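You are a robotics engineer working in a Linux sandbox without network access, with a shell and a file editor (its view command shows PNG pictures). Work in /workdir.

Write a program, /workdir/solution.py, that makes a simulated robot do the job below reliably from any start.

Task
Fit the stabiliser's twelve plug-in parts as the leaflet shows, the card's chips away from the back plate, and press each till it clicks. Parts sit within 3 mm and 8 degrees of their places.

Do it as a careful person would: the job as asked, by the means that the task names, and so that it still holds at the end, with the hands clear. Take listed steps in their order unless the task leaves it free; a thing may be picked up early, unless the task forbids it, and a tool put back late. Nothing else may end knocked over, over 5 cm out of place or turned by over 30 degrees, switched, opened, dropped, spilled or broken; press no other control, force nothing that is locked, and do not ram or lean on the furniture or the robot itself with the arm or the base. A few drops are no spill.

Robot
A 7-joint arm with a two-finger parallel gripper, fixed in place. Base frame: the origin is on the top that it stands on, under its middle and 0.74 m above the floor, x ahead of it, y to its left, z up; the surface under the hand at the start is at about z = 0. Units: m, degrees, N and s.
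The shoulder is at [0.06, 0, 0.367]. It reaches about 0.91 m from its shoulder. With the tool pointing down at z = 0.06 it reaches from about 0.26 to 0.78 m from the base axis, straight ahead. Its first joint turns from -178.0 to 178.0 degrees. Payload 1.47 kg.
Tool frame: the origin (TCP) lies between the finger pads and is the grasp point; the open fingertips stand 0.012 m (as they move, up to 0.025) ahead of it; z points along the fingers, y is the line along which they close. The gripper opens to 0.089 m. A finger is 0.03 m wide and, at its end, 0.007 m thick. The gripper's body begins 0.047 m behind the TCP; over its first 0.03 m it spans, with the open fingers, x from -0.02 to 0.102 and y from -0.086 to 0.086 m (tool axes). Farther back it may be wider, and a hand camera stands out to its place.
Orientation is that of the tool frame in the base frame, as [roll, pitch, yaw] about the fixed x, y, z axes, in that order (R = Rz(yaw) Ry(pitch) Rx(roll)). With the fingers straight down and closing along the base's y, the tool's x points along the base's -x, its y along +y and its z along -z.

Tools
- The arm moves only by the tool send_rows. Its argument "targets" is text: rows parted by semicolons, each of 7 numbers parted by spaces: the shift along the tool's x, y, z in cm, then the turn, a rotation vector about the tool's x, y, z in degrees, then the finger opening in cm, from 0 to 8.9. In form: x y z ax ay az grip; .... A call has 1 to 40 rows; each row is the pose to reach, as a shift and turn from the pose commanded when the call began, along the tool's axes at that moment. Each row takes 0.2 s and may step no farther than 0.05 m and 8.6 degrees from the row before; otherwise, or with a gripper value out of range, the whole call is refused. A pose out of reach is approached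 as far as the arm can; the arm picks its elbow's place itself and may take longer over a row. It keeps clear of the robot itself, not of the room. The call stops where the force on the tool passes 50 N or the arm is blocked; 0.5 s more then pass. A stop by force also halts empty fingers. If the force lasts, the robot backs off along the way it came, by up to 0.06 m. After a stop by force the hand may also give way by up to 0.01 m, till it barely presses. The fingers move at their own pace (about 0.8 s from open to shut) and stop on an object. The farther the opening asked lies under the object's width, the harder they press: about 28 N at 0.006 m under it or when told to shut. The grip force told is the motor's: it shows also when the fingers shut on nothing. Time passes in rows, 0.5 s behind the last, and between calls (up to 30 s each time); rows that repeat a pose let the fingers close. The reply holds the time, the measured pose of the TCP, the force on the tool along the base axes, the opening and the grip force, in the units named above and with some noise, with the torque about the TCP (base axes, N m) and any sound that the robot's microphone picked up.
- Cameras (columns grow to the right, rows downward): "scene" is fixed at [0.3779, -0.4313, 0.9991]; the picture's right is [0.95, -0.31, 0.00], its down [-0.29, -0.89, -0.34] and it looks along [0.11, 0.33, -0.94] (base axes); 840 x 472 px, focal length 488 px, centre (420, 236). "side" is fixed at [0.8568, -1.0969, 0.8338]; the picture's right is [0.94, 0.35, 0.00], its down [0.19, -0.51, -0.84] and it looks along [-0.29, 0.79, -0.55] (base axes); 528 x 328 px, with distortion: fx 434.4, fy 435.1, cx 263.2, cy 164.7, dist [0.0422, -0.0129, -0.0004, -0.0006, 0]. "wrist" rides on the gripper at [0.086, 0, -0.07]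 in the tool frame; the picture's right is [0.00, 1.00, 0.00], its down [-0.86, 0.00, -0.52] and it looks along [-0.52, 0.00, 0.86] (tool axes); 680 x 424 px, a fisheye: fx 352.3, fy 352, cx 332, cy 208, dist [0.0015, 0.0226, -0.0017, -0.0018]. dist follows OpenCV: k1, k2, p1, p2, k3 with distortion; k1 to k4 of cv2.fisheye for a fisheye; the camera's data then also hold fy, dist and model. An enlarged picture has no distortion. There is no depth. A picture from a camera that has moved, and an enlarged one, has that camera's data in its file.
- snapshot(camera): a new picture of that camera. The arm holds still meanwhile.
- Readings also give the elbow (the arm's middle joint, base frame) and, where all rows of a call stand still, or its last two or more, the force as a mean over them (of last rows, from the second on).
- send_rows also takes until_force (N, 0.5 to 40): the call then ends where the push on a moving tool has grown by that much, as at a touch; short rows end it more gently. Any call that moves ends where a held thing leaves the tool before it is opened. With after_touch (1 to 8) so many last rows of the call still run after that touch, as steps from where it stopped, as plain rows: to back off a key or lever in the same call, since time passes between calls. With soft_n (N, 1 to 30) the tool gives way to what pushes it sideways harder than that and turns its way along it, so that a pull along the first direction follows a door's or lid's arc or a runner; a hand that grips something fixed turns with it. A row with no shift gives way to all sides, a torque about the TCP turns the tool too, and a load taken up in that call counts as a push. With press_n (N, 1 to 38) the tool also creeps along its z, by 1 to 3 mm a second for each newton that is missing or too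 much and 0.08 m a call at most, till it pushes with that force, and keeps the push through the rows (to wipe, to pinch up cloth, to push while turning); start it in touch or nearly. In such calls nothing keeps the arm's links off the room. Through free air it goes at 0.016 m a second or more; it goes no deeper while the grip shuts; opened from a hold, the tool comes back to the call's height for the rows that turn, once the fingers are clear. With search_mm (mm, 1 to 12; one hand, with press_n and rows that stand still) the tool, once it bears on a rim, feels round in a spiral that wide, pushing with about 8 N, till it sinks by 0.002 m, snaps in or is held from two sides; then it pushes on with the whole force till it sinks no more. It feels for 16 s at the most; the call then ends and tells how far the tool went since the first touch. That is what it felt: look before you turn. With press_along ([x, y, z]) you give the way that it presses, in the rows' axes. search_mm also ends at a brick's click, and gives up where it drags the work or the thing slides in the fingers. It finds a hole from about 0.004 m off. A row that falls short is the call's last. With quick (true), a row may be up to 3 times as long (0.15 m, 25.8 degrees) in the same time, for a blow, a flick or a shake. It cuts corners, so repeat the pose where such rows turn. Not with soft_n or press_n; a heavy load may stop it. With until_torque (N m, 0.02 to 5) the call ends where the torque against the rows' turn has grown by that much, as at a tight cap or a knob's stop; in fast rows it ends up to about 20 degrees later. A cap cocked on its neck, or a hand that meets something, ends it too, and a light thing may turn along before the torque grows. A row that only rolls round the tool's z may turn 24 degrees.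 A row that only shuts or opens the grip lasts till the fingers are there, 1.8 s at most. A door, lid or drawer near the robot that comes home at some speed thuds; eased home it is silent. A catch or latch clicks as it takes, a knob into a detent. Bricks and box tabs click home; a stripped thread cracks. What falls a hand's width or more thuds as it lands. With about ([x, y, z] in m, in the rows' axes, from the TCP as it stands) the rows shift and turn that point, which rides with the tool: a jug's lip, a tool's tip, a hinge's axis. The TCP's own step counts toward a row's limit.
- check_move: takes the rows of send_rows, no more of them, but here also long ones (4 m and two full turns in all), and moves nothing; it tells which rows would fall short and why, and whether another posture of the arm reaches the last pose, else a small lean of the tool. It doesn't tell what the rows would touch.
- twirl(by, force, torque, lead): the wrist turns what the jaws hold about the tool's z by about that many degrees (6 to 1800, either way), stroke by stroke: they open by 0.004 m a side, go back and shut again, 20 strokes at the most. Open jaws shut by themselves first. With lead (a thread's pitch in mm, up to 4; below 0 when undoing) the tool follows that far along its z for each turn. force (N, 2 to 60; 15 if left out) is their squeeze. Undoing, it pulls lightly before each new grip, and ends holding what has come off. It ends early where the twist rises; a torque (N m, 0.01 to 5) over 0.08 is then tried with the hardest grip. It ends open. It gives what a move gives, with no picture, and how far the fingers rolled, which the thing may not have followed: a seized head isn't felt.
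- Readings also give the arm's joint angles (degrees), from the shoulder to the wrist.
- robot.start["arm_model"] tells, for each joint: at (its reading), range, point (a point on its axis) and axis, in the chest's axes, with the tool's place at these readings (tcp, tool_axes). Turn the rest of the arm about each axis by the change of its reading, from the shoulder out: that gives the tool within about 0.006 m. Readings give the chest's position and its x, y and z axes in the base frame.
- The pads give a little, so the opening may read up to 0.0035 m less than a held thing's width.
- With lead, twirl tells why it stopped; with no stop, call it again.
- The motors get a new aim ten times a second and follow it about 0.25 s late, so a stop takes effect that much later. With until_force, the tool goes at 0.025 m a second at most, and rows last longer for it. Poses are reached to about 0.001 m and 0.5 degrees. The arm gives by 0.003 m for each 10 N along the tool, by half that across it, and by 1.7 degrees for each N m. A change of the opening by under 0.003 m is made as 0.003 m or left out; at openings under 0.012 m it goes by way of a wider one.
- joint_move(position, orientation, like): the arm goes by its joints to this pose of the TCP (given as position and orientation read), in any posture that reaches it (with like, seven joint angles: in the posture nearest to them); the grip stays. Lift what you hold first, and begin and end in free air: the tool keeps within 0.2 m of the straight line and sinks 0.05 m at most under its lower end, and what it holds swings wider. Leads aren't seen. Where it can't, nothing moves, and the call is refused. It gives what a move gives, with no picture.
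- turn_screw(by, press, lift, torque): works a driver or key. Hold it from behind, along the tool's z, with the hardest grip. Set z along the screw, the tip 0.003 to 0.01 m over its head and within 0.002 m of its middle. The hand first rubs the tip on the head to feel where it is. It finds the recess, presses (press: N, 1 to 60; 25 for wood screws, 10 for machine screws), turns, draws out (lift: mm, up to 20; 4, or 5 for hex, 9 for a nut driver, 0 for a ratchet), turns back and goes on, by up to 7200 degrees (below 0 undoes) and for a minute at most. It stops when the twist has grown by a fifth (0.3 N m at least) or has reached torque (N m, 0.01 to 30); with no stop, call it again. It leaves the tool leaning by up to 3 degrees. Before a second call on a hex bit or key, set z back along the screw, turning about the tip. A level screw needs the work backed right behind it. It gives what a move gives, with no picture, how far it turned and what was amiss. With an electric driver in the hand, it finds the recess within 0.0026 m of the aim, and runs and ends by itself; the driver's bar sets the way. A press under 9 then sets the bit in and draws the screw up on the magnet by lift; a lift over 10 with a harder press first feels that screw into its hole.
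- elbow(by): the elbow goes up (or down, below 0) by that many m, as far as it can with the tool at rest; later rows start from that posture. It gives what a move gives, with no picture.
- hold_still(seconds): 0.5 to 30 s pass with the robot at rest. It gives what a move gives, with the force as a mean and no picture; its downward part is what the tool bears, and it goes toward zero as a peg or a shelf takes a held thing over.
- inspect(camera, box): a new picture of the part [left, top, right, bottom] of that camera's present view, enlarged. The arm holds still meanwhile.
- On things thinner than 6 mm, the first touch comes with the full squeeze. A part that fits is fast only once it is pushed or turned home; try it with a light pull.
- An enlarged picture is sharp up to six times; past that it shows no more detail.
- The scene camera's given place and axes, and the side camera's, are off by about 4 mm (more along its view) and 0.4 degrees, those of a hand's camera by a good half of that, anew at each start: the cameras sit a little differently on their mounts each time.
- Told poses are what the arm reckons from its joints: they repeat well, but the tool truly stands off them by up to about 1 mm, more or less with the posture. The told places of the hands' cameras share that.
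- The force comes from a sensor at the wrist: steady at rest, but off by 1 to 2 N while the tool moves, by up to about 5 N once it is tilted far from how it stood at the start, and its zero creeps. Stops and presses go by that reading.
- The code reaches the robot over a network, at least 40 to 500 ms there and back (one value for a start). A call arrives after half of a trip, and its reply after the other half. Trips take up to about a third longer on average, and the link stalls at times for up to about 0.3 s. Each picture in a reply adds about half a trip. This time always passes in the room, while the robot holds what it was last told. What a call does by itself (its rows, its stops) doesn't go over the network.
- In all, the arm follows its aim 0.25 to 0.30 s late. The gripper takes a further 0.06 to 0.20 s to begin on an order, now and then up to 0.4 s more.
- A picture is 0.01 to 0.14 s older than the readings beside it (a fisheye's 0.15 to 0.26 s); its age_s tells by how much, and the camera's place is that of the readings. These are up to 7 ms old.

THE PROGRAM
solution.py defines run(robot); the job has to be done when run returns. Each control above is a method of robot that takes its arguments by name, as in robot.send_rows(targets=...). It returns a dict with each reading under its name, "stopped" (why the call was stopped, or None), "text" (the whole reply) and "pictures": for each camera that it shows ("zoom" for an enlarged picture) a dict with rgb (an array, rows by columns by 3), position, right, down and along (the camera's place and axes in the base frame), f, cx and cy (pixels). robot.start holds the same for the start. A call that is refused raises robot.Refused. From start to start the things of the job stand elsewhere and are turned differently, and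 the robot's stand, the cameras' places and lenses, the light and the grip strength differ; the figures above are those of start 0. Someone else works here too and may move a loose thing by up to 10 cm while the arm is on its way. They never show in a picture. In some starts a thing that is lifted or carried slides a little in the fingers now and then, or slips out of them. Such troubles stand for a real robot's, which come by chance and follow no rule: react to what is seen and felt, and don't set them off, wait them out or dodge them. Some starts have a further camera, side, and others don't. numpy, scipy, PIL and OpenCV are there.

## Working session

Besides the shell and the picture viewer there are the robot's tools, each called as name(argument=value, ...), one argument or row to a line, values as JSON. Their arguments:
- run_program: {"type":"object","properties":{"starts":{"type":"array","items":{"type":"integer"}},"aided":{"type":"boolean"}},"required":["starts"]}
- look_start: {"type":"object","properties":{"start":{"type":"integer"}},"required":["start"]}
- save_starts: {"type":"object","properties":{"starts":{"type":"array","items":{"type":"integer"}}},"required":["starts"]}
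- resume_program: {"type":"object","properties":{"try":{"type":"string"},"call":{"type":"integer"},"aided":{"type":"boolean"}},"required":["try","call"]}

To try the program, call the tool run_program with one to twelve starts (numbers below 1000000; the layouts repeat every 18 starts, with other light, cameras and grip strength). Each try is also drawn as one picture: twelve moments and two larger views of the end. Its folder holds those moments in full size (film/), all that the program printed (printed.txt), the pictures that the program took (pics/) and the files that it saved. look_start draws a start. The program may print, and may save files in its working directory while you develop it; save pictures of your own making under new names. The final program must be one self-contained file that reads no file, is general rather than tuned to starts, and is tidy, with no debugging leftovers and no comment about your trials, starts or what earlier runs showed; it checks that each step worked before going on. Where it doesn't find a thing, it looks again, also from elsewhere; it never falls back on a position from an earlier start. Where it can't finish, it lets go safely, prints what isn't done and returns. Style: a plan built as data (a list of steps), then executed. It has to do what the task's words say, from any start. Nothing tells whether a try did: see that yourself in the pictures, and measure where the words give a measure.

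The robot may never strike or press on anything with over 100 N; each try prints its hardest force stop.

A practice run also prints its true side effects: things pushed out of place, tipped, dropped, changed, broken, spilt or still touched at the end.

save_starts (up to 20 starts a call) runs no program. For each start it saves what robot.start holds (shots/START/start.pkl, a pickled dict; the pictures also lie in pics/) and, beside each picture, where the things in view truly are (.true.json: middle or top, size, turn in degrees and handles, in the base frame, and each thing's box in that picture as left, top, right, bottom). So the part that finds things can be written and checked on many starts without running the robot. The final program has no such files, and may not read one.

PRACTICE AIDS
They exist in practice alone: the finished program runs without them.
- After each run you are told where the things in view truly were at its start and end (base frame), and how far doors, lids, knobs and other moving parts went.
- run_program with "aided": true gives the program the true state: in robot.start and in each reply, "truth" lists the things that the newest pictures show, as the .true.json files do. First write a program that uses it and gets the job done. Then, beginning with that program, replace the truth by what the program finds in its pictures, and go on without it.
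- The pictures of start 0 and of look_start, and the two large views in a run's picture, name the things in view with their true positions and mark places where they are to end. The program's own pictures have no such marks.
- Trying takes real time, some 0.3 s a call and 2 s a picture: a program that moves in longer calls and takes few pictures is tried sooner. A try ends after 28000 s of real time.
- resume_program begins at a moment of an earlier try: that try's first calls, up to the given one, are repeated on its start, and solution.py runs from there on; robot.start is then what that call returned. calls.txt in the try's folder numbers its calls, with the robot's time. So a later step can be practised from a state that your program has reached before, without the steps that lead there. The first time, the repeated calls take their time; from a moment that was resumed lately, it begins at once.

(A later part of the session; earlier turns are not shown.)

View /workdir/view/a.png

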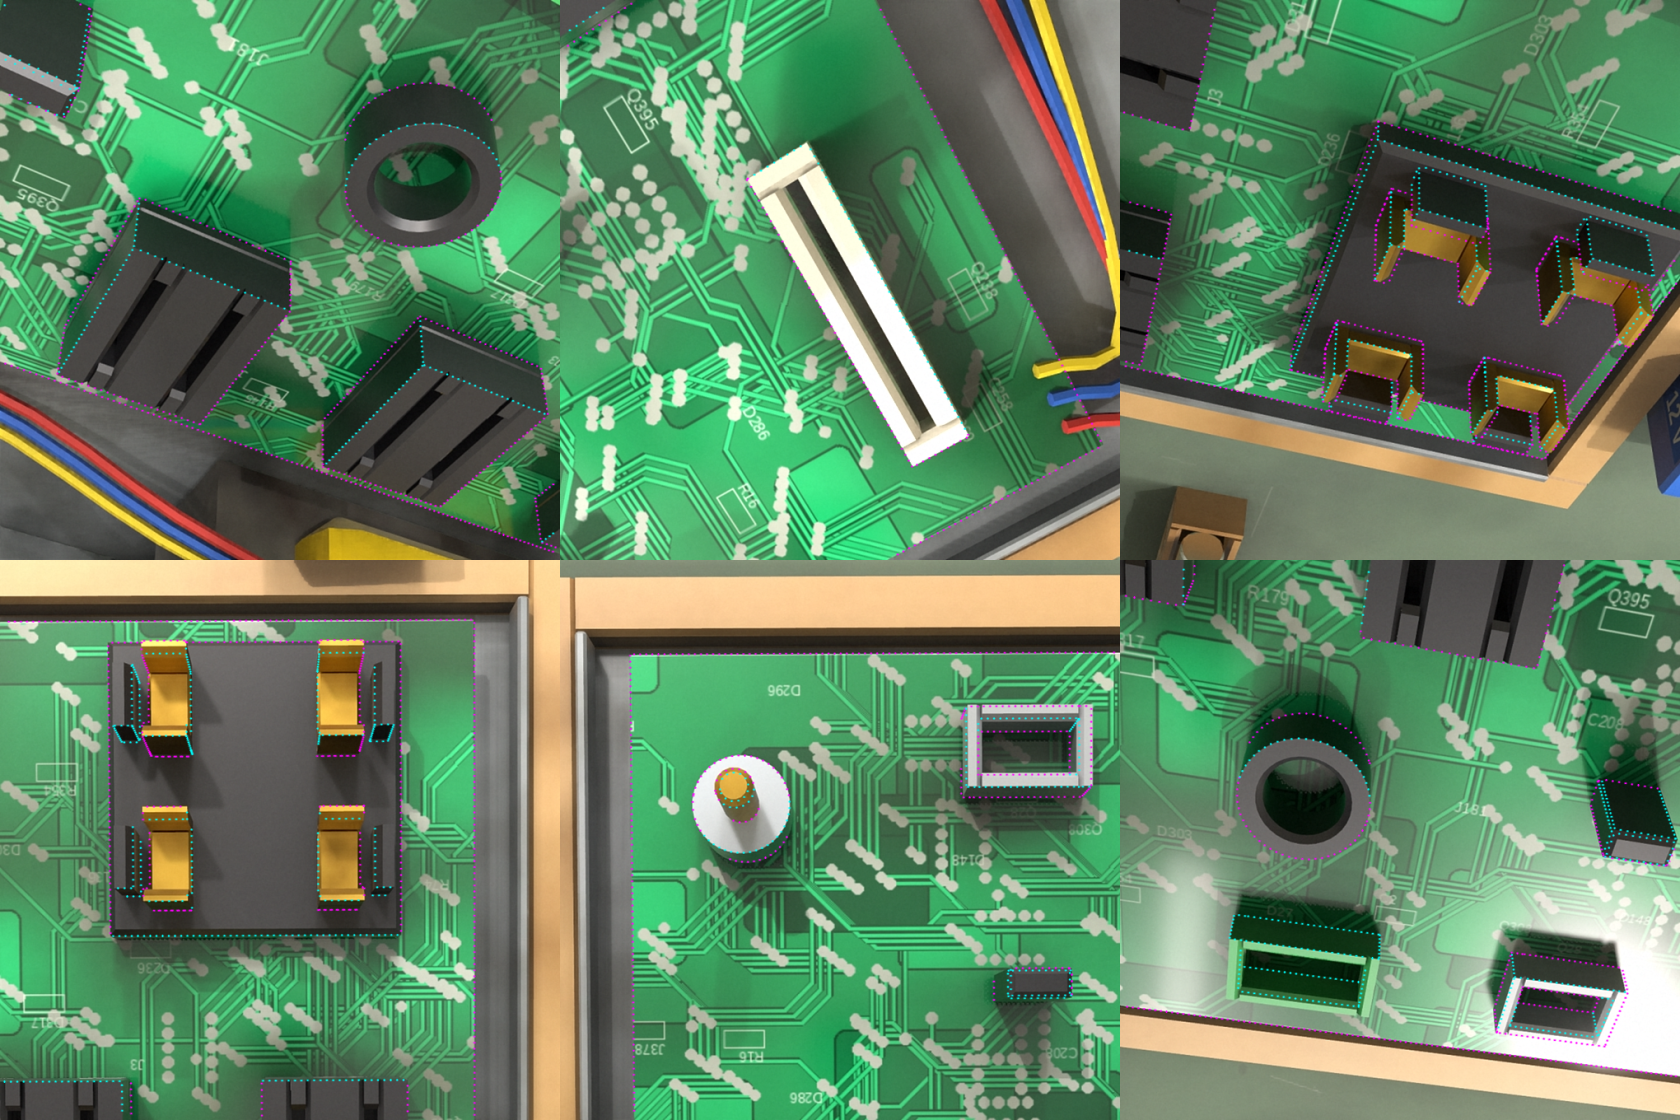

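```bash
cd /workdir && ls -la . src dev view runs shots | head -150
```

```text
.:
total 56
drwxr-xr-x  9 agent agent  4096 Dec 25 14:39 .
drwxr-xr-x 22 root  root   4096 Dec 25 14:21 ..
drwxr-xr-x  2 agent agent  4096 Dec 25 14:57 dev
drwxr-xr-x  2 agent agent  4096 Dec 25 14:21 pics
drwxr-xr-x  7 agent agent  4096 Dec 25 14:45 runs
drwxr-xr-x 40 agent agent  4096 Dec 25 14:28 shots
-rw-r--r--  1 agent agent 16006 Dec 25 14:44 solution.py
drwxr-xr-x  2 agent agent  4096 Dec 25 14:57 src
drwxr-xr-x  3 agent agent  4096 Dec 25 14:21 start0
drwxr-xr-x  2 agent agent  4096 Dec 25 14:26 view

dev:
total 75976
drwxr-xr-x 2 agent agent     4096 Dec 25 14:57 .
drwxr-xr-x 9 agent agent     4096 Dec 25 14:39 ..
-rw-r--r-- 1 agent agent 77701866 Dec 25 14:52 ba0.pkl
-rw-r--r-- 1 agent agent     3118 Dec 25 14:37 ba0.py
-rw-r--r-- 1 agent agent     3088 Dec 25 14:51 ba1.py
-rw-r--r-- 1 agent agent     3415 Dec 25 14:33 base.py
-rwxr-xr-x 1 agent agent      212 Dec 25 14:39 build.sh
-rw-r--r-- 1 agent agent      867 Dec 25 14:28 cmp.py
-rw-r--r-- 1 agent agent     1040 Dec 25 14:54 col.py
-rw-r--r-- 1 agent agent     1831 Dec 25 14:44 devtools.py
-rw-r--r-- 1 agent agent     1957 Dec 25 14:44 e2.py
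-rw-r--r-- 1 agent agent      418 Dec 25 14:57 f1.py
-rw-r--r-- 1 agent agent      580 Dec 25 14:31 kin0.py
-rw-r--r-- 1 agent agent      637 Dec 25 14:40 lib.py
-rw-r--r-- 1 agent agent      650 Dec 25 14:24 mont.py
-rw-r--r-- 1 agent agent     1302 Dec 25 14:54 o2.py
-rw-r--r-- 1 agent agent      476 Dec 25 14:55 o3.py
-rw-r--r-- 1 agent agent     1077 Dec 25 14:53 ortho.py
-rw-r--r-- 1 agent agent     7421 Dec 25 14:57 pm.py
-rw-r--r-- 1 agent agent      772 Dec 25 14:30 sheet.py
-rw-r--r-- 1 agent agent      586 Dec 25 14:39 t1.py
-rw-r--r-- 1 agent agent     1266 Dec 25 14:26 tab.py
-rw-r--r-- 1 agent agent     1204 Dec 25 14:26 truth.py

runs:
total 28
drwxr-xr-x 7 agent agent 4096 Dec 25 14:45 .
drwxr-xr-x 9 agent agent 4096 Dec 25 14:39 ..
drwxr-xr-x 4 agent agent 4096 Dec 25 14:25 002_start0
drwxr-xr-x 4 agent agent 4096 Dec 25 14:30 004_start0
drwxr-xr-x 4 agent agent 4096 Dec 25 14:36 005_start26
drwxr-xr-x 4 agent agent 4096 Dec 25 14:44 006_start2
drwxr-xr-x 4 agent agent 4096 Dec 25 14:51 007_start2

shots:
total 160
drwxr-xr-x 40 agent agent 4096 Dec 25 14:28 .
drwxr-xr-x  9 agent agent 4096 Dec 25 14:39 ..
drwxr-xr-x  3 agent agent 4096 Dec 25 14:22 0
drwxr-xr-x  3 agent agent 4096 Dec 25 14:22 1
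drwxr-xr-x  3 agent agent 4096 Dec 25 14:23 10
drwxr-xr-x  3 agent agent 4096 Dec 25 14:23 11
drwxr-xr-x  3 agent agent 4096 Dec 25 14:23 12
drwxr-xr-x  3 agent agent 4096 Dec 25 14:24 13
drwxr-xr-x  3 agent agent 4096 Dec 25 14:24 14
drwxr-xr-x  3 agent agent 4096 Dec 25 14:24 15
drwxr-xr-x  3 agent agent 4096 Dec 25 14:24 16
drwxr-xr-x  3 agent agent 4096 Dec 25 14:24 17
drwxr-xr-x  3 agent agent 4096 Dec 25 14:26 18
drwxr-xr-x  3 agent agent 4096 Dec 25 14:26 19
drwxr-xr-x  3 agent agent 4096 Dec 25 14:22 2
drwxr-xr-x  3 agent agent 4096 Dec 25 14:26 20
drwxr-xr-x  3 agent agent 4096 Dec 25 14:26 21
drwxr-xr-x  3 agent agent 4096 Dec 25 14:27 22
drwxr-xr-x  3 agent agent 4096 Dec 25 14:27 23
drwxr-xr-x  3 agent agent 4096 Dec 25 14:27 24
drwxr-xr-x  3 agent agent 4096 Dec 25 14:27 25
drwxr-xr-x  3 agent agent 4096 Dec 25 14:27 26
drwxr-xr-x  3 agent agent 4096 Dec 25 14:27 27
drwxr-xr-x  3 agent agent 4096 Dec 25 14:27 28
drwxr-xr-x  3 agent agent 4096 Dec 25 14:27 29
drwxr-xr-x  3 agent agent 4096 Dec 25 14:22 3
drwxr-xr-x  3 agent agent 4096 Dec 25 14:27 30
drwxr-xr-x  3 agent agent 4096 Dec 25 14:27 31
drwxr-xr-x  3 agent agent 4096 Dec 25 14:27 32
drwxr-xr-x  3 agent agent 4096 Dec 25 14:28 33
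drwxr-xr-x  3 agent agent 4096 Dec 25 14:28 34
drwxr-xr-x  3 agent agent 4096 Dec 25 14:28 35
drwxr-xr-x  3 agent agent 4096 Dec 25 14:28 36
drwxr-xr-x  3 agent agent 4096 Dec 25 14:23 4
drwxr-xr-x  3 agent agent 4096 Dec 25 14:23 5
drwxr-xr-x  3 agent agent 4096 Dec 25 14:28 54
drwxr-xr-x  3 agent agent 4096 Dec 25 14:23 6
drwxr-xr-x  3 agent agent 4096 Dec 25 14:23 7
drwxr-xr-x  3 agent agent 4096 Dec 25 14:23 8
drwxr-xr-x  3 agent agent 4096 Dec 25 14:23 9

src:
total 52
drwxr-xr-x 2 agent agent 4096 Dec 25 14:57 .
drwxr-xr-x 9 agent agent 4096 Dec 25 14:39 ..
-rw-r--r-- 1 agent agent 1570 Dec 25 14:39 10_geometry.py
-rw-r--r-- 1 agent agent 4124 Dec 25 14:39 20_arm.py
-rw-r--r-- 1 agent agent 2048 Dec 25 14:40 30_camera.py
-rw-r--r-- 1 agent agent  424 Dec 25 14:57 31_colours.py
-rw-r--r-- 1 agent agent 4251 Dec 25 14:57 32_solids.py
-rw-r--r-- 1 agent agent 7938 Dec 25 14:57 40_edges.py
-rw-r--r-- 1 agent agent 4476 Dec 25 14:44 60_hand.py

view:
total 16528
drwxr-xr-x 2 agent agent    4096 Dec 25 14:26 .
drwxr-xr-x 9 agent agent    4096 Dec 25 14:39 ..
-rw-r--r-- 1 agent agent 3037070 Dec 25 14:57 a.png
-rw-r--r-- 1 agent agent 3284035 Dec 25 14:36 b.png
-rw-r--r-- 1 agent agent 3453406 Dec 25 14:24 m0.png
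-rw-r--r-- 1 agent agent 3712426 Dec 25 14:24 m1.png
-rw-r--r-- 1 agent agent 3418933 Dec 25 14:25 m2.png
```

```bash
cd /workdir && for f in src/*.py; do echo "#### $f"; cat $f; done
```

```text
#### src/10_geometry.py
"""Fit the stabiliser's twelve plug-in parts in the order of its leaflet.

Lengths are millimetres, angles degrees, poses 4x4 matrices.
"""
import itertools
from dataclasses import dataclass, field

import cv2
import numpy as np
from scipy.ndimage import gaussian_filter1d
from scipy.spatial import ConvexHull
from scipy.spatial.transform import Rotation

# --------------------------------------------------------------------------- geometry

X, Y, Z = np.eye(3)


def pose(rotation=np.eye(3), position=(0, 0, 0)):
    T = np.eye(4)
    T[:3, :3], T[:3, 3] = rotation, position
    return T


def shift(x=0.0, y=0.0, z=0.0):
    return pose(position=(x, y, z))


def turn(axis, angle):
    return pose(Rotation.from_rotvec(np.multiply(axis, angle), degrees=True).as_matrix())


def inv(T):
    return np.linalg.inv(T)


def apply(T, points):
    return np.asarray(points, float) @ T[:3, :3].T + T[:3, 3]


def unit(v):
    return v / np.maximum(np.linalg.norm(v, axis=-1, keepdims=True), 1e-12)


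def twist(v):
    """Pose from a shift (v[:3]) and a rotation vector (v[3:])."""
    return pose(Rotation.from_rotvec(v[3:], degrees=True).as_matrix(), v[:3])


def untwist(T):
    return np.r_[T[:3, 3], Rotation.from_matrix(T[:3, :3]).as_rotvec(degrees=True)]


def apart(A, B):
    """Distance and angle between two poses."""
    v = untwist(inv(A) @ B)
    return np.linalg.norm(v[:3]), np.linalg.norm(v[3:])


def heading(v):
    return np.degrees(np.arctan2(v[..., 1], v[..., 0]))


def wrap(angle, period=360):
    return (angle + period / 2) % period - period / 2

#### src/20_arm.py

# --------------------------------------------------------------------------- the arm


class Arm:
    """Kinematics, built from the robot's own description of its joints."""

    def __init__(self, start):
        model = start["arm_model"]
        chest = pose(np.array(start["chest axes"]).T, np.array(start["chest position"]) * 1000)
        self.points = apply(chest, np.array(model["point"]) * 1000)
        self.axes = unit(np.array(model["axis"]) @ chest[:3, :3].T)
        axes = Rotation.from_matrix(np.array(model["tool_axes"]).T).as_matrix()
        self.tool = chest @ pose(axes, np.array(model["tcp"]) * 1000)
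        self.at = np.array(model["at"])
        self.low, self.high = np.array(model["range"]).T
        self.shoulder = self.points[1]

    def forward(self, q):
        """Tool poses, joint points and joint axes for rows of joint angles."""
        q = np.atleast_2d(q)
        R, p = np.tile(np.eye(3), (len(q), 1, 1)), np.zeros((len(q), 3))
        points, axes = [], []
        for j, angle in enumerate(np.radians(q - self.at).T):
            points.append(R @ self.points[j] + p)
            axes.append(R @ self.axes[j])
            K = np.cross(np.eye(3), self.axes[j])
            s, c = np.sin(angle)[:, None, None], np.cos(angle)[:, None, None]
            R = R @ (np.eye(3) + s * K + (1 - c) * (K @ K))
            p = points[-1] - R @ self.points[j]
        T = np.tile(np.eye(4), (len(q), 1, 1))
        T[:, :3, :3], T[:, :3, 3] = R, p
        return T @ self.tool, np.stack(points, 1), np.stack(axes, 1)

    def follow(self, targets, q, rounds=25, tidy=0.0):
        """Joint angles near q that reach the targets, and whether they do."""
        q = np.array(np.broadcast_to(q, (len(targets), 7)), float)
        for left in range(rounds, -1, -1):
            T, points, axes = self.forward(q)
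            spin = Rotation.from_matrix(targets[:, :3, :3] @ T[:, :3, :3].transpose(0, 2, 1))
            error = np.hstack([(targets - T)[:, :3, 3] / 300, spin.as_rotvec()])
            if not left:
                break
            J = np.dstack([np.cross(axes, T[:, None, :3, 3] - points) / 300, axes])
            P = J @ np.linalg.inv(J.transpose(0, 2, 1) @ J + 1e-3 * np.eye(6))
            wish = np.radians(np.clip(q, self.low + 30, self.high - 30) - q) * 2
            wish[:, 2] -= np.radians(q[:, 2])
            wish *= tidy if left > 5 else 0
            error = error - (wish[:, None] @ J)[:, 0]
            step = np.degrees((P @ error[..., None])[..., 0] + wish)
            step /= np.maximum(1, np.abs(step).max(1, keepdims=True) / 25)
            q = np.clip(q + step, self.low + 6, self.high - 6)
            q[:, 3] = np.maximum(q[:, 3], 34)
        return q, np.abs(error).max(1) < 1e-3

    def solve(self, targets):
        """An elbow-up posture for each target, and how awkward it is (inf: out of reach)."""
        wrist = targets[:, :3, 3] - 250 * targets[:, :3, 2] - self.shoulder
        q = np.tile([0.0, 20, 0, 100, 0, 60, 0], (len(targets), 1))
        q[:, 0] = heading(wrist)
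        seeded = self.forward(q)[0]
        relative = seeded[:, :3, :3].transpose(0, 2, 1) @ targets[:, :3, :3]
        roll = relative[:, 1, 0] - relative[:, 0, 1], relative[:, 0, 0] + relative[:, 1, 1]
        q[:, 6] = np.clip(np.degrees(np.arctan2(*roll)), -160, 160)
        q, reached = self.follow(targets, q, tidy=0.4)
        near_limit = np.maximum(0, 25 - np.minimum(q - self.low, self.high - q)).sum(1)
        strain = near_limit / 10 + np.abs(q[:, 2]) / 30 + np.maximum(0, 50 - q[:, 3]) / 10
        strain += np.maximum(0, 20 - np.abs(q[:, 5])) / 10 + np.maximum(0, np.abs(q[:, 4]) - 70) / 40
        return q, np.where(reached & (np.abs(q[:, 2]) < 50), strain, np.inf)

    def balls(self, q):
        """Centres of balls (radius ARM_RADIUS) that fill the arm from the elbow to the wrist."""
        points = self.forward(q)[1]
        elbow, wrist, flange = points[:, 3], points[:, 4], points[:, 6]
        forearm = [elbow + (wrist - elbow) * t for t in np.linspace(0, 1, 6)]
        return np.stack(forearm + [(wrist + flange) / 2], 1)


ARM_RADIUS = 70

#### src/30_camera.py

# --------------------------------------------------------------------------- pictures


def camera_pose(picture):
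    axes = np.array([picture["right"], picture["down"], picture["along"]]).T
    return pose(Rotation.from_matrix(axes).as_matrix(), np.array(picture["position"]) * 1000)


@dataclass
class View:
    """A picture without distortion, and the pose of the camera that took it."""
    rgb: np.ndarray
    pose: np.ndarray
    f: float
    centre: np.ndarray
    tool: np.ndarray = None     # for the wrist camera: where the tool stood ...
    opening: float = 0.0        # ... and how far the fingers were open

    @property
    def eye(self):
        return self.pose[:3, 3]

    def project(self, points):
        p = (points - self.eye) @ self.pose[:3, :3]
        return self.centre + self.f * p[..., :2] / np.maximum(p[..., 2:], 1e-6)

    def rays(self, pixels):
        p = (np.asarray(pixels, float) - self.centre) / self.f
        return unit(np.concatenate([p, np.ones_like(p[..., :1])], -1) @ self.pose[:3, :3].T)

    def on_level(self, pixels, height):
        rays = self.rays(pixels)
        return self.eye + rays * (height - self.eye[2]) / np.minimum(rays[..., 2:], -1e-6)

    def scale(self, point):
        """Pixels to a millimetre at that point."""
        return self.f / ((point - self.eye) @ self.pose[:3, 2])

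    def shows(self, pixels, margin=0):
        size = np.array(self.rgb.shape[1::-1])
        return ((pixels >= margin) & (pixels <= size - 1 - margin)).all(-1)


def raw_pixels(lens, camera, points):
    """Where a camera's unenlarged picture shows the points."""
    p = apply(inv(camera), points)
    radius = np.maximum(np.hypot(p[..., 0], p[..., 1]), 1e-9)
    angle = np.arctan2(radius, p[..., 2])
    if lens.get("model") == "fisheye":
        reach = angle * (1 + sum(k * angle ** (2 * i + 2) for i, k in enumerate(lens["dist"])))
    else:
        reach = np.tan(np.minimum(angle, 1.5))
    return np.array([lens["cx"], lens["cy"]]) + lens["f"] * p[..., :2] * (reach / radius)[..., None]

#### src/31_colours.py

# Hue, its spread, and the weakest and strongest tint that count as the colour.
COLOURS = {
    "blue": (180, 12, 0.35, 1.6), "orange": (2, 7, 0.72, 1.8), "red": (-26, 7, 0.65, 1.9),
    "yellow": (26, 5, 0.65, 1.9), "brass": (20, 7, 0.55, 1.8), "green": (108, 14, 0.33, 1.1),
    "mat": (95, 28, 0.08, 0.22), "wood": (8, 9, 0.2, 0.62),
    "black": (0, 0, 0, 0.06), "grey": (0, 0, 0, 0.055), "white": (0, 0, 0, 0.065),
}

#### src/32_solids.py

# --------------------------------------------------------------------------- solids


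class Solid:
    """A convex solid of one colour."""

    def __init__(self, points, colour):
        self.points, self.colour = np.array(points, float), colour
        hull = ConvexHull(self.points)
        same = np.abs(hull.equations[:, None] - hull.equations).max(-1) < 1e-4
        first, face = np.unique(same.argmax(1), return_inverse=True)
        self.planes = hull.equations[first]
        edges = sorted((*sorted(np.delete(hull.simplices[i], k)), *sorted((face[i], face[j])))
                       for i, around in enumerate(hull.neighbors) for k, j in enumerate(around)
                       if face[i] < face[j])
        self.edges = self.points[np.array(edges)[:, :2]]
        self.flanks = self.planes[np.array(edges)[:, 2:], :3]

    def moved(self, T):
        twin = object.__new__(Solid)
        twin.points, twin.colour = apply(T, self.points), self.colour
        twin.planes = self.planes @ inv(T)
        twin.edges, twin.flanks = apply(T, self.edges), self.flanks @ T[:3, :3].T
        return twin


def block(x, y, z, colour, bevel=0.0):
    """A box between the given limits; a single number is a width centred on zero."""
    limits = np.array([(-v / 2, v / 2) if np.isscalar(v) else v for v in (x, y, z)], float)
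    signs = np.array(list(itertools.product((-1, 1), repeat=3)))
    middle, half = limits.mean(1), np.ptp(limits, axis=1) / 2
    insets = bevel * (1 - np.eye(3)) if bevel else np.zeros((1, 3))
    return Solid(np.vstack([middle + signs * (half - inset) for inset in insets]), colour)


def turned(profile, colour, sides=32):
    """A round solid about z from (radius, height) pairs."""
    angles = np.arange(sides) * 2 * np.pi / sides
    return Solid([(r * np.cos(a), r * np.sin(a), z) for r, z in profile for a in angles], colour)


def placed(solids, x=0.0, y=0.0, z=0.0):
    return [solid.moved(shift(x, y, z)) for solid in solids]


class Body:
    """Solids that move together, with marks: lines that show on their faces."""

    def __init__(self, solids, marks=()):
        self.solids, self.marks = list(solids), list(marks)
        self.colours = np.array([s.colour for s in solids])
        self.planes = np.vstack([s.planes for s in solids])
        self.first_plane = np.cumsum([0] + [len(s.planes) for s in solids[:-1]])
        self.edges = np.vstack([s.edges for s in solids])
        self.flanks = np.vstack([s.flanks for s in solids])
        self.points = np.vstack([s.points for s in solids])
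        self.low, self.high = self.points.min(0), self.points.max(0)
        self.middle = (self.low + self.high) / 2
        self.radius = np.linalg.norm(self.points - self.middle, axis=1).max()

    def cast(self, eye, rays):
        """Distance along each ray to the body (inf: it misses), the solid and the normal met."""
        slope = (rays @ self.planes[:, :3].T).astype(np.float32)
        slope[slope == 0] = 1e-9
        reach = -(self.planes[:, :3] @ eye + self.planes[:, 3]).astype(np.float32) / slope
        entering = np.where(slope < 0, reach, -np.inf)
        enter = np.maximum.reduceat(entering, self.first_plane, 1)
        leave = np.minimum.reduceat(np.where(slope > 0, reach, np.inf), self.first_plane, 1)
        enter[(enter > leave) | (enter < 0)] = np.inf
        distance = enter.min(1)
        return distance, enter.argmin(1), self.planes[(entering == distance[:, None]).argmax(1), :3]


def cast(view, pixels, things):
    """Distance, colour and normal of what the pixels show among (body, pose) pairs."""
    rays = view.rays(pixels)
    distance, colour = np.full(len(rays), np.inf), np.full(len(rays), "", dtype="U8")
    normal = np.zeros((len(rays), 3))
    for body, T in things:
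        towards = apply(T, body.middle) - view.eye
        near = np.flatnonzero(np.linalg.norm(np.cross(rays, towards), axis=1) < body.radius)
        if len(near):
            d, solid, n = body.cast(apply(inv(T), view.eye), rays[near] @ T[:3, :3])
            first = d < distance[near]
            hit = near[first]
            distance[hit], colour[hit] = d[first], body.colours[solid[first]]
            normal[hit] = n[first] @ T[:3, :3].T
    return distance, colour, normal

#### src/40_edges.py

# --------------------------------------------------------------------------- fitting models to edges


def tint(rgb):
    """Warmth and greenness, which stay the same in light and shade."""
    r, g, b = np.moveaxis(np.log(np.asarray(rgb, np.float32) + 4), -1, 0)
    return np.stack([(r - b) / 2 ** .5, (2 * g - r - b) / 6 ** .5], -1)


def likeness(tints, colour):
    """From 0 to 1, how much the tints look like the named colour."""
    hue, spread, weakest, strongest = COLOURS[colour]
    strength = np.linalg.norm(tints, axis=-1)
    off = np.maximum(weakest - strength, 0) / (0.2 * weakest + 0.01)
    off = off ** 2 + (np.maximum(strength - strongest, 0) / (0.2 * strongest + 0.01)) ** 2
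    if spread:
        off = off + (wrap(heading(tints) - hue) / spread) ** 2
    return np.exp(-off / 2)


@dataclass
class Edges:
    """Points on a body's edges as one view shows them, and what was found across each."""
    view: View
    points: np.ndarray          # in the body's frame
    pixels: np.ndarray
    normals: np.ndarray         # in the picture, pointing out of the body
    colours: np.ndarray         # on the inner side
    kinds: np.ndarray           # OUTLINE, CREASE or MARK
    offsets: np.ndarray = None  # the places searched along the normals
    strength: np.ndarray = None


OUTLINE, CREASE, MARK = range(3)


def visible_edges(view, body, T, others=(), spacing=1.0):
    eye = apply(inv(T), view.eye)
    facing = (body.flanks * (eye - body.edges[:, :1])).sum(-1) > 0
    sharp = (body.flanks[:, 0] * body.flanks[:, 1]).sum(-1) < 0.85
    lines = body.edges[(facing[:, 0] != facing[:, 1]) | (facing.all(1) & sharp)]
    plain = len(lines)
    lines = np.vstack([lines, np.reshape(body.marks, (-1, 2, 3))])
    lengths = np.linalg.norm(lines[:, 1] - lines[:, 0], axis=1)
    ends = np.cumsum(lengths)
    along = np.arange(spacing / 2, ends[-1], spacing)
    line = np.searchsorted(ends, along)
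    direction = unit(lines[line, 1] - lines[line, 0])
    points = lines[line, 1] - direction * (ends[line] - along)[:, None]
    world = apply(T, points)
    pixels = view.project(world)
    tangent = view.project(apply(T, points + direction)) - pixels
    keep = view.shows(pixels, 4) & (np.linalg.norm(tangent, axis=1) > 0.3 * view.scale(world))
    points, world, pixels, is_mark = points[keep], world[keep], pixels[keep], line[keep] >= plain
    normals = unit(tangent[keep]) @ [[0, 1], [-1, 0]]
    sides = cast(view, np.vstack([pixels - normals * .6, pixels + normals * .6]), [(body, T), *others])
    depth, colour, normal = (np.stack(np.split(a, 2), 1) for a in sides)
    distance = np.linalg.norm(world - view.eye, axis=1)
    gap = np.minimum(depth - distance[:, None], 1e4)
    inner = np.abs(gap).argmin(1)
    rows = np.arange(len(points))
    slack = 0.3 + 3 / view.scale(world)
    keep = (np.abs(gap[rows, inner]) < slack) & (gap.min(1) > -slack)
    differs = colour[:, 0] != colour[:, 1]
    folds = (normal[:, 0] * normal[:, 1]).sum(1) < 0.85
    keep &= differs | folds | is_mark
    kinds = np.where(is_mark, MARK, np.where(differs, OUTLINE, CREASE))
    normals = normals * (1 - 2 * inner)[:, None]
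    return Edges(view, points[keep], pixels[keep], normals[keep], colour[rows, inner][keep], kinds[keep])


def search_edges(edges, reach):
    """Fill in how much each place across the edges, up to `reach` pixels off, looks like one."""
    stride = max(1.0, reach / 24)
    count = int(reach / stride) + 4
    across = np.arange(-count, count + 1) * stride
    tangents = edges.normals @ [[0, 1], [-1, 0]]
    profile = 0
    for slide in (-2, -1, 0, 1, 2):
        at = (edges.pixels + tangents * slide * stride)[:, None] + edges.normals[:, None] * across[:, None]
        at = at.astype(np.float32)
        profile = profile + cv2.remap(edges.view.rgb, at[..., 0], at[..., 1], cv2.INTER_LINEAR,
                                      borderMode=cv2.BORDER_REPLICATE) / 5
    slope = gaussian_filter1d(profile, 0.9, axis=1, order=1)
    slope /= gaussian_filter1d(profile, 2.5, axis=1) + 12
    bright = slope.mean(-1)
    step = np.sqrt(bright ** 2 + 3 * ((slope - bright[..., None]) ** 2).sum(-1))
    strength = np.minimum(step / 0.04, 1) * (1 + step)
    tints = tint(profile)
    for colour in set(edges.colours[edges.kinds == OUTLINE]):
        rows = (edges.colours == colour) & (edges.kinds == OUTLINE)
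        inside = np.roll(likeness(tints[rows], colour), 3, 1)
        outside = np.roll(likeness(tints[rows], colour), -3, 1)
        strength[rows] *= 0.3 + 0.7 * inside * (1 - 0.7 * outside)
    before, after = np.roll(step, 1, 1), np.roll(step, -1, 1)
    peak = (step >= before) & (step > after)
    fine = (after - before) / (2 * np.maximum(2 * step - before - after, 1e-9))
    edges.offsets = (across + np.clip(fine, -.5, .5) * stride)[:, 3:-3]
    edges.strength = np.where(peak, strength, 0)[:, 3:-3]
    return edges


def match(edges, pixels, sigma):
    """For edge points now at `pixels`: the way to the likeliest edge along the normal, and its merit."""
    misses = edges.offsets - ((pixels - edges.pixels) * edges.normals).sum(1)[:, None]
    merit = edges.strength * np.exp(-(misses / sigma) ** 2 / 2)
    best = merit.argmax(1)
    rows = np.arange(len(best))
    return misses[rows, best], merit[rows, best]


def adjust(sets, project, spreads, reach, start=None):
    """Parameters (with the given prior spreads) that bring the edge sets onto what was found.

    project(x, i) gives the pixels of set i; reach is the search range in mm.
    """
    x = np.zeros(len(spreads)) if start is None else start.copy()
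    scales = [e.scale for e in sets]
    base = [project(x, i) for i in range(len(sets))]
    slopes = [np.stack([((project(x + dx, i) - base[i]) * e.normals).sum(1) * 10
                        for dx in np.eye(len(x)) / 10], 1) for i, e in enumerate(sets)]
    for share in (.7, .5, .35, .25, .18, .13, .1, .1):
        H, g = np.diag(1 / np.square(spreads)), -x / np.square(spreads)
        for i, e in enumerate(sets):
            sigma = max(reach * share * scales[i], 1.2)
            miss, merit = match(e, project(x, i), sigma)
            weight = merit * np.where(e.kinds == OUTLINE, 1, 0.3) / (sigma ** 2 + miss ** 2)
            H += slopes[i].T * weight @ slopes[i]
            g += slopes[i].T @ (weight * miss)
        x += np.linalg.solve(H, g)
    return x


def read_edges(view, body, T, others, reach, spacing=1.0):
    edges = visible_edges(view, body, T, others(view), spacing)
    edges.scale = view.scale(apply(T, body.middle))
    return search_edges(edges, reach * edges.scale + 1) if len(edges.points) > 5 else None


def agreement(sets, T, kind=OUTLINE):
    """From 0 to 1, the share of the body's edges that the pictures bear out."""
    merits = [match(e, e.view.project(apply(T, e.points)), max(0.25 * e.scale, 1.2))[1][e.kinds == kind]
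              for e in sets]
    merits = np.minimum(np.concatenate(merits + [[]]) / 0.7, 1)
    return merits.sum() / (len(merits) + 3)


def fit(views, body, T, others, freedom, spreads, reaches=(3, 1)):
    """The pose of a body that suits the views, and how well it does.

    freedom(T, x) is the pose that the parameters x make of T.
    """
    first, x, sets = T, np.zeros(len(spreads)), []
    for reach in reaches:
        spacing = max(1.0, body.radius / 25)
        sets = [e for e in (read_edges(v, body, T, others, reach, spacing) for v in views) if e]
        if not sets:
            return T, 0.0, sets
        x = adjust(sets, lambda x, i: sets[i].view.project(apply(freedom(first, x), sets[i].points)),
                   spreads, reach, x)
        T = freedom(first, x)
    return T, agreement(sets, T), sets


def about(body):
    """Freedom to shift along the base axes and to turn about the body's middle."""
    def freedom(T, x):
        middle = apply(T, body.middle)
        return shift(*middle) @ twist(x) @ shift(*-middle) @ T
    return freedom

#### src/60_hand.py

# --------------------------------------------------------------------------- driving the robot


class Trouble(Exception):
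    """A step did not go as it should; it may be tried again."""


class Hand:
    """The robot's controls in base-frame poses, with the latest readings."""

    def __init__(self, robot):
        self.robot, start = robot, robot.start
        self.arm = Arm(start)
        self.lenses = start["pictures"]
        self.note(start)
        self.told_mount = inv(self.pose) @ camera_pose(self.lenses["wrist"])
        self.camera_error = {name: np.eye(4) for name in self.lenses}
        self.aim, self.grip = self.pose, self.opening

    @property
    def mount(self):
        return self.told_mount @ self.camera_error["wrist"]

    def note(self, reply):
        spin = Rotation.from_euler("xyz", reply["orientation"], degrees=True)
        self.pose = pose(spin.as_matrix(), np.array(reply["position"]) * 1000)
        self.joints = np.array(reply["joint angles"])
        self.force = np.array(reply["wrist_force"])
        self.opening, self.squeeze = reply["width"] * 1000, reply["grip_force"]
        self.stopped, self.text = reply["stopped"], reply["text"]
        return reply

    def send(self, poses, grip=None, **options):
        """One call of rows through the given poses."""
        self.grip = self.grip if grip is None else float(np.clip(grip, 0, 89))
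        steps = [untwist(inv(self.aim) @ T) * [.1, .1, .1, 1, 1, 1] for T in poses]
        rows = ";".join(" ".join(f"{v:.4f}" for v in (*step, self.grip / 10)) for step in steps)
        self.note(self.robot.send_rows(targets=rows, **options))
        distance, angle = apart(poses[-1], self.pose)
        loaded = self.stopped or "press_n" in options or distance > 2 or angle > 1.5
        self.aim = self.pose if loaded else poses[-1] @ twist(0.2 * untwist(inv(poses[-1]) @ self.pose))

    def line(self, target, grip=None, pace=25.0, rest=0, **options):
        """A straight move in rows of at most `pace` mm; True if nothing stopped it."""
        while True:
            step = untwist(inv(self.aim) @ target)
            count = int(max(np.linalg.norm(step[:3]) / pace, np.linalg.norm(step[3:]) / 6)) + 1
            poses = [self.aim @ twist(step * (i + 1) / count) for i in range(count)] + [target] * rest
            self.send(poses[:40], grip, **options)
            if self.stopped or len(poses) <= 40:
                return not self.stopped

    def fingers(self, opening):
        self.send([self.aim] * 2, opening)

    def swing(self, joints):
        """A move by the joints, in pieces short enough to keep to the planned path."""
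        first = self.joints
        count = int((np.abs(joints - first) / [40, 30, 40, 30, 40, 40, 120]).max()) + 1
        for i in range(count):
            like = first + (joints - first) * (i + 1) / count
            target = self.arm.forward(like)[0][0]
            angles = Rotation.from_matrix(target[:3, :3]).as_euler("xyz", degrees=True)
            self.note(self.robot.joint_move(position=(target[:3, 3] / 1000).tolist(),
                                            orientation=angles.tolist(), like=like.tolist()))
            self.aim = self.pose if self.stopped else target
            if self.stopped:
                raise Trouble(f"the arm was stopped on its way: {self.stopped}")

    def settle(self):
        self.note(self.robot.hold_still(seconds=0.5))

    def look(self, points, camera="wrist"):
        """An enlarged picture that holds the given points, or None if they are out of view."""
        lens, error = self.lenses[camera], self.camera_error[camera]
        place = self.pose @ self.mount if camera == "wrist" else camera_pose(lens) @ error
        size = np.array(lens["rgb"].shape[1::-1])
        pixels = raw_pixels(lens, place, points)
        middle = (pixels.min(0) + pixels.max(0)) / 2
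        half = np.maximum(np.ptp(pixels, axis=0) / 2, 40)
        low, high = np.maximum(middle - half, 0), np.minimum(middle + half, size)
        if (high - low).min() < 20:
            return None
        box = [int(v) for v in (*low, *high)]
        picture = self.robot.inspect(camera=camera, box=box)["pictures"]["zoom"]
        told = camera_pose(picture)
        view = View(picture["rgb"], told @ error, picture["f"], np.array([picture["cx"], picture["cy"]]))
        if camera == "wrist":
            view.tool, view.opening = told @ inv(self.told_mount), self.opening
        return view
```

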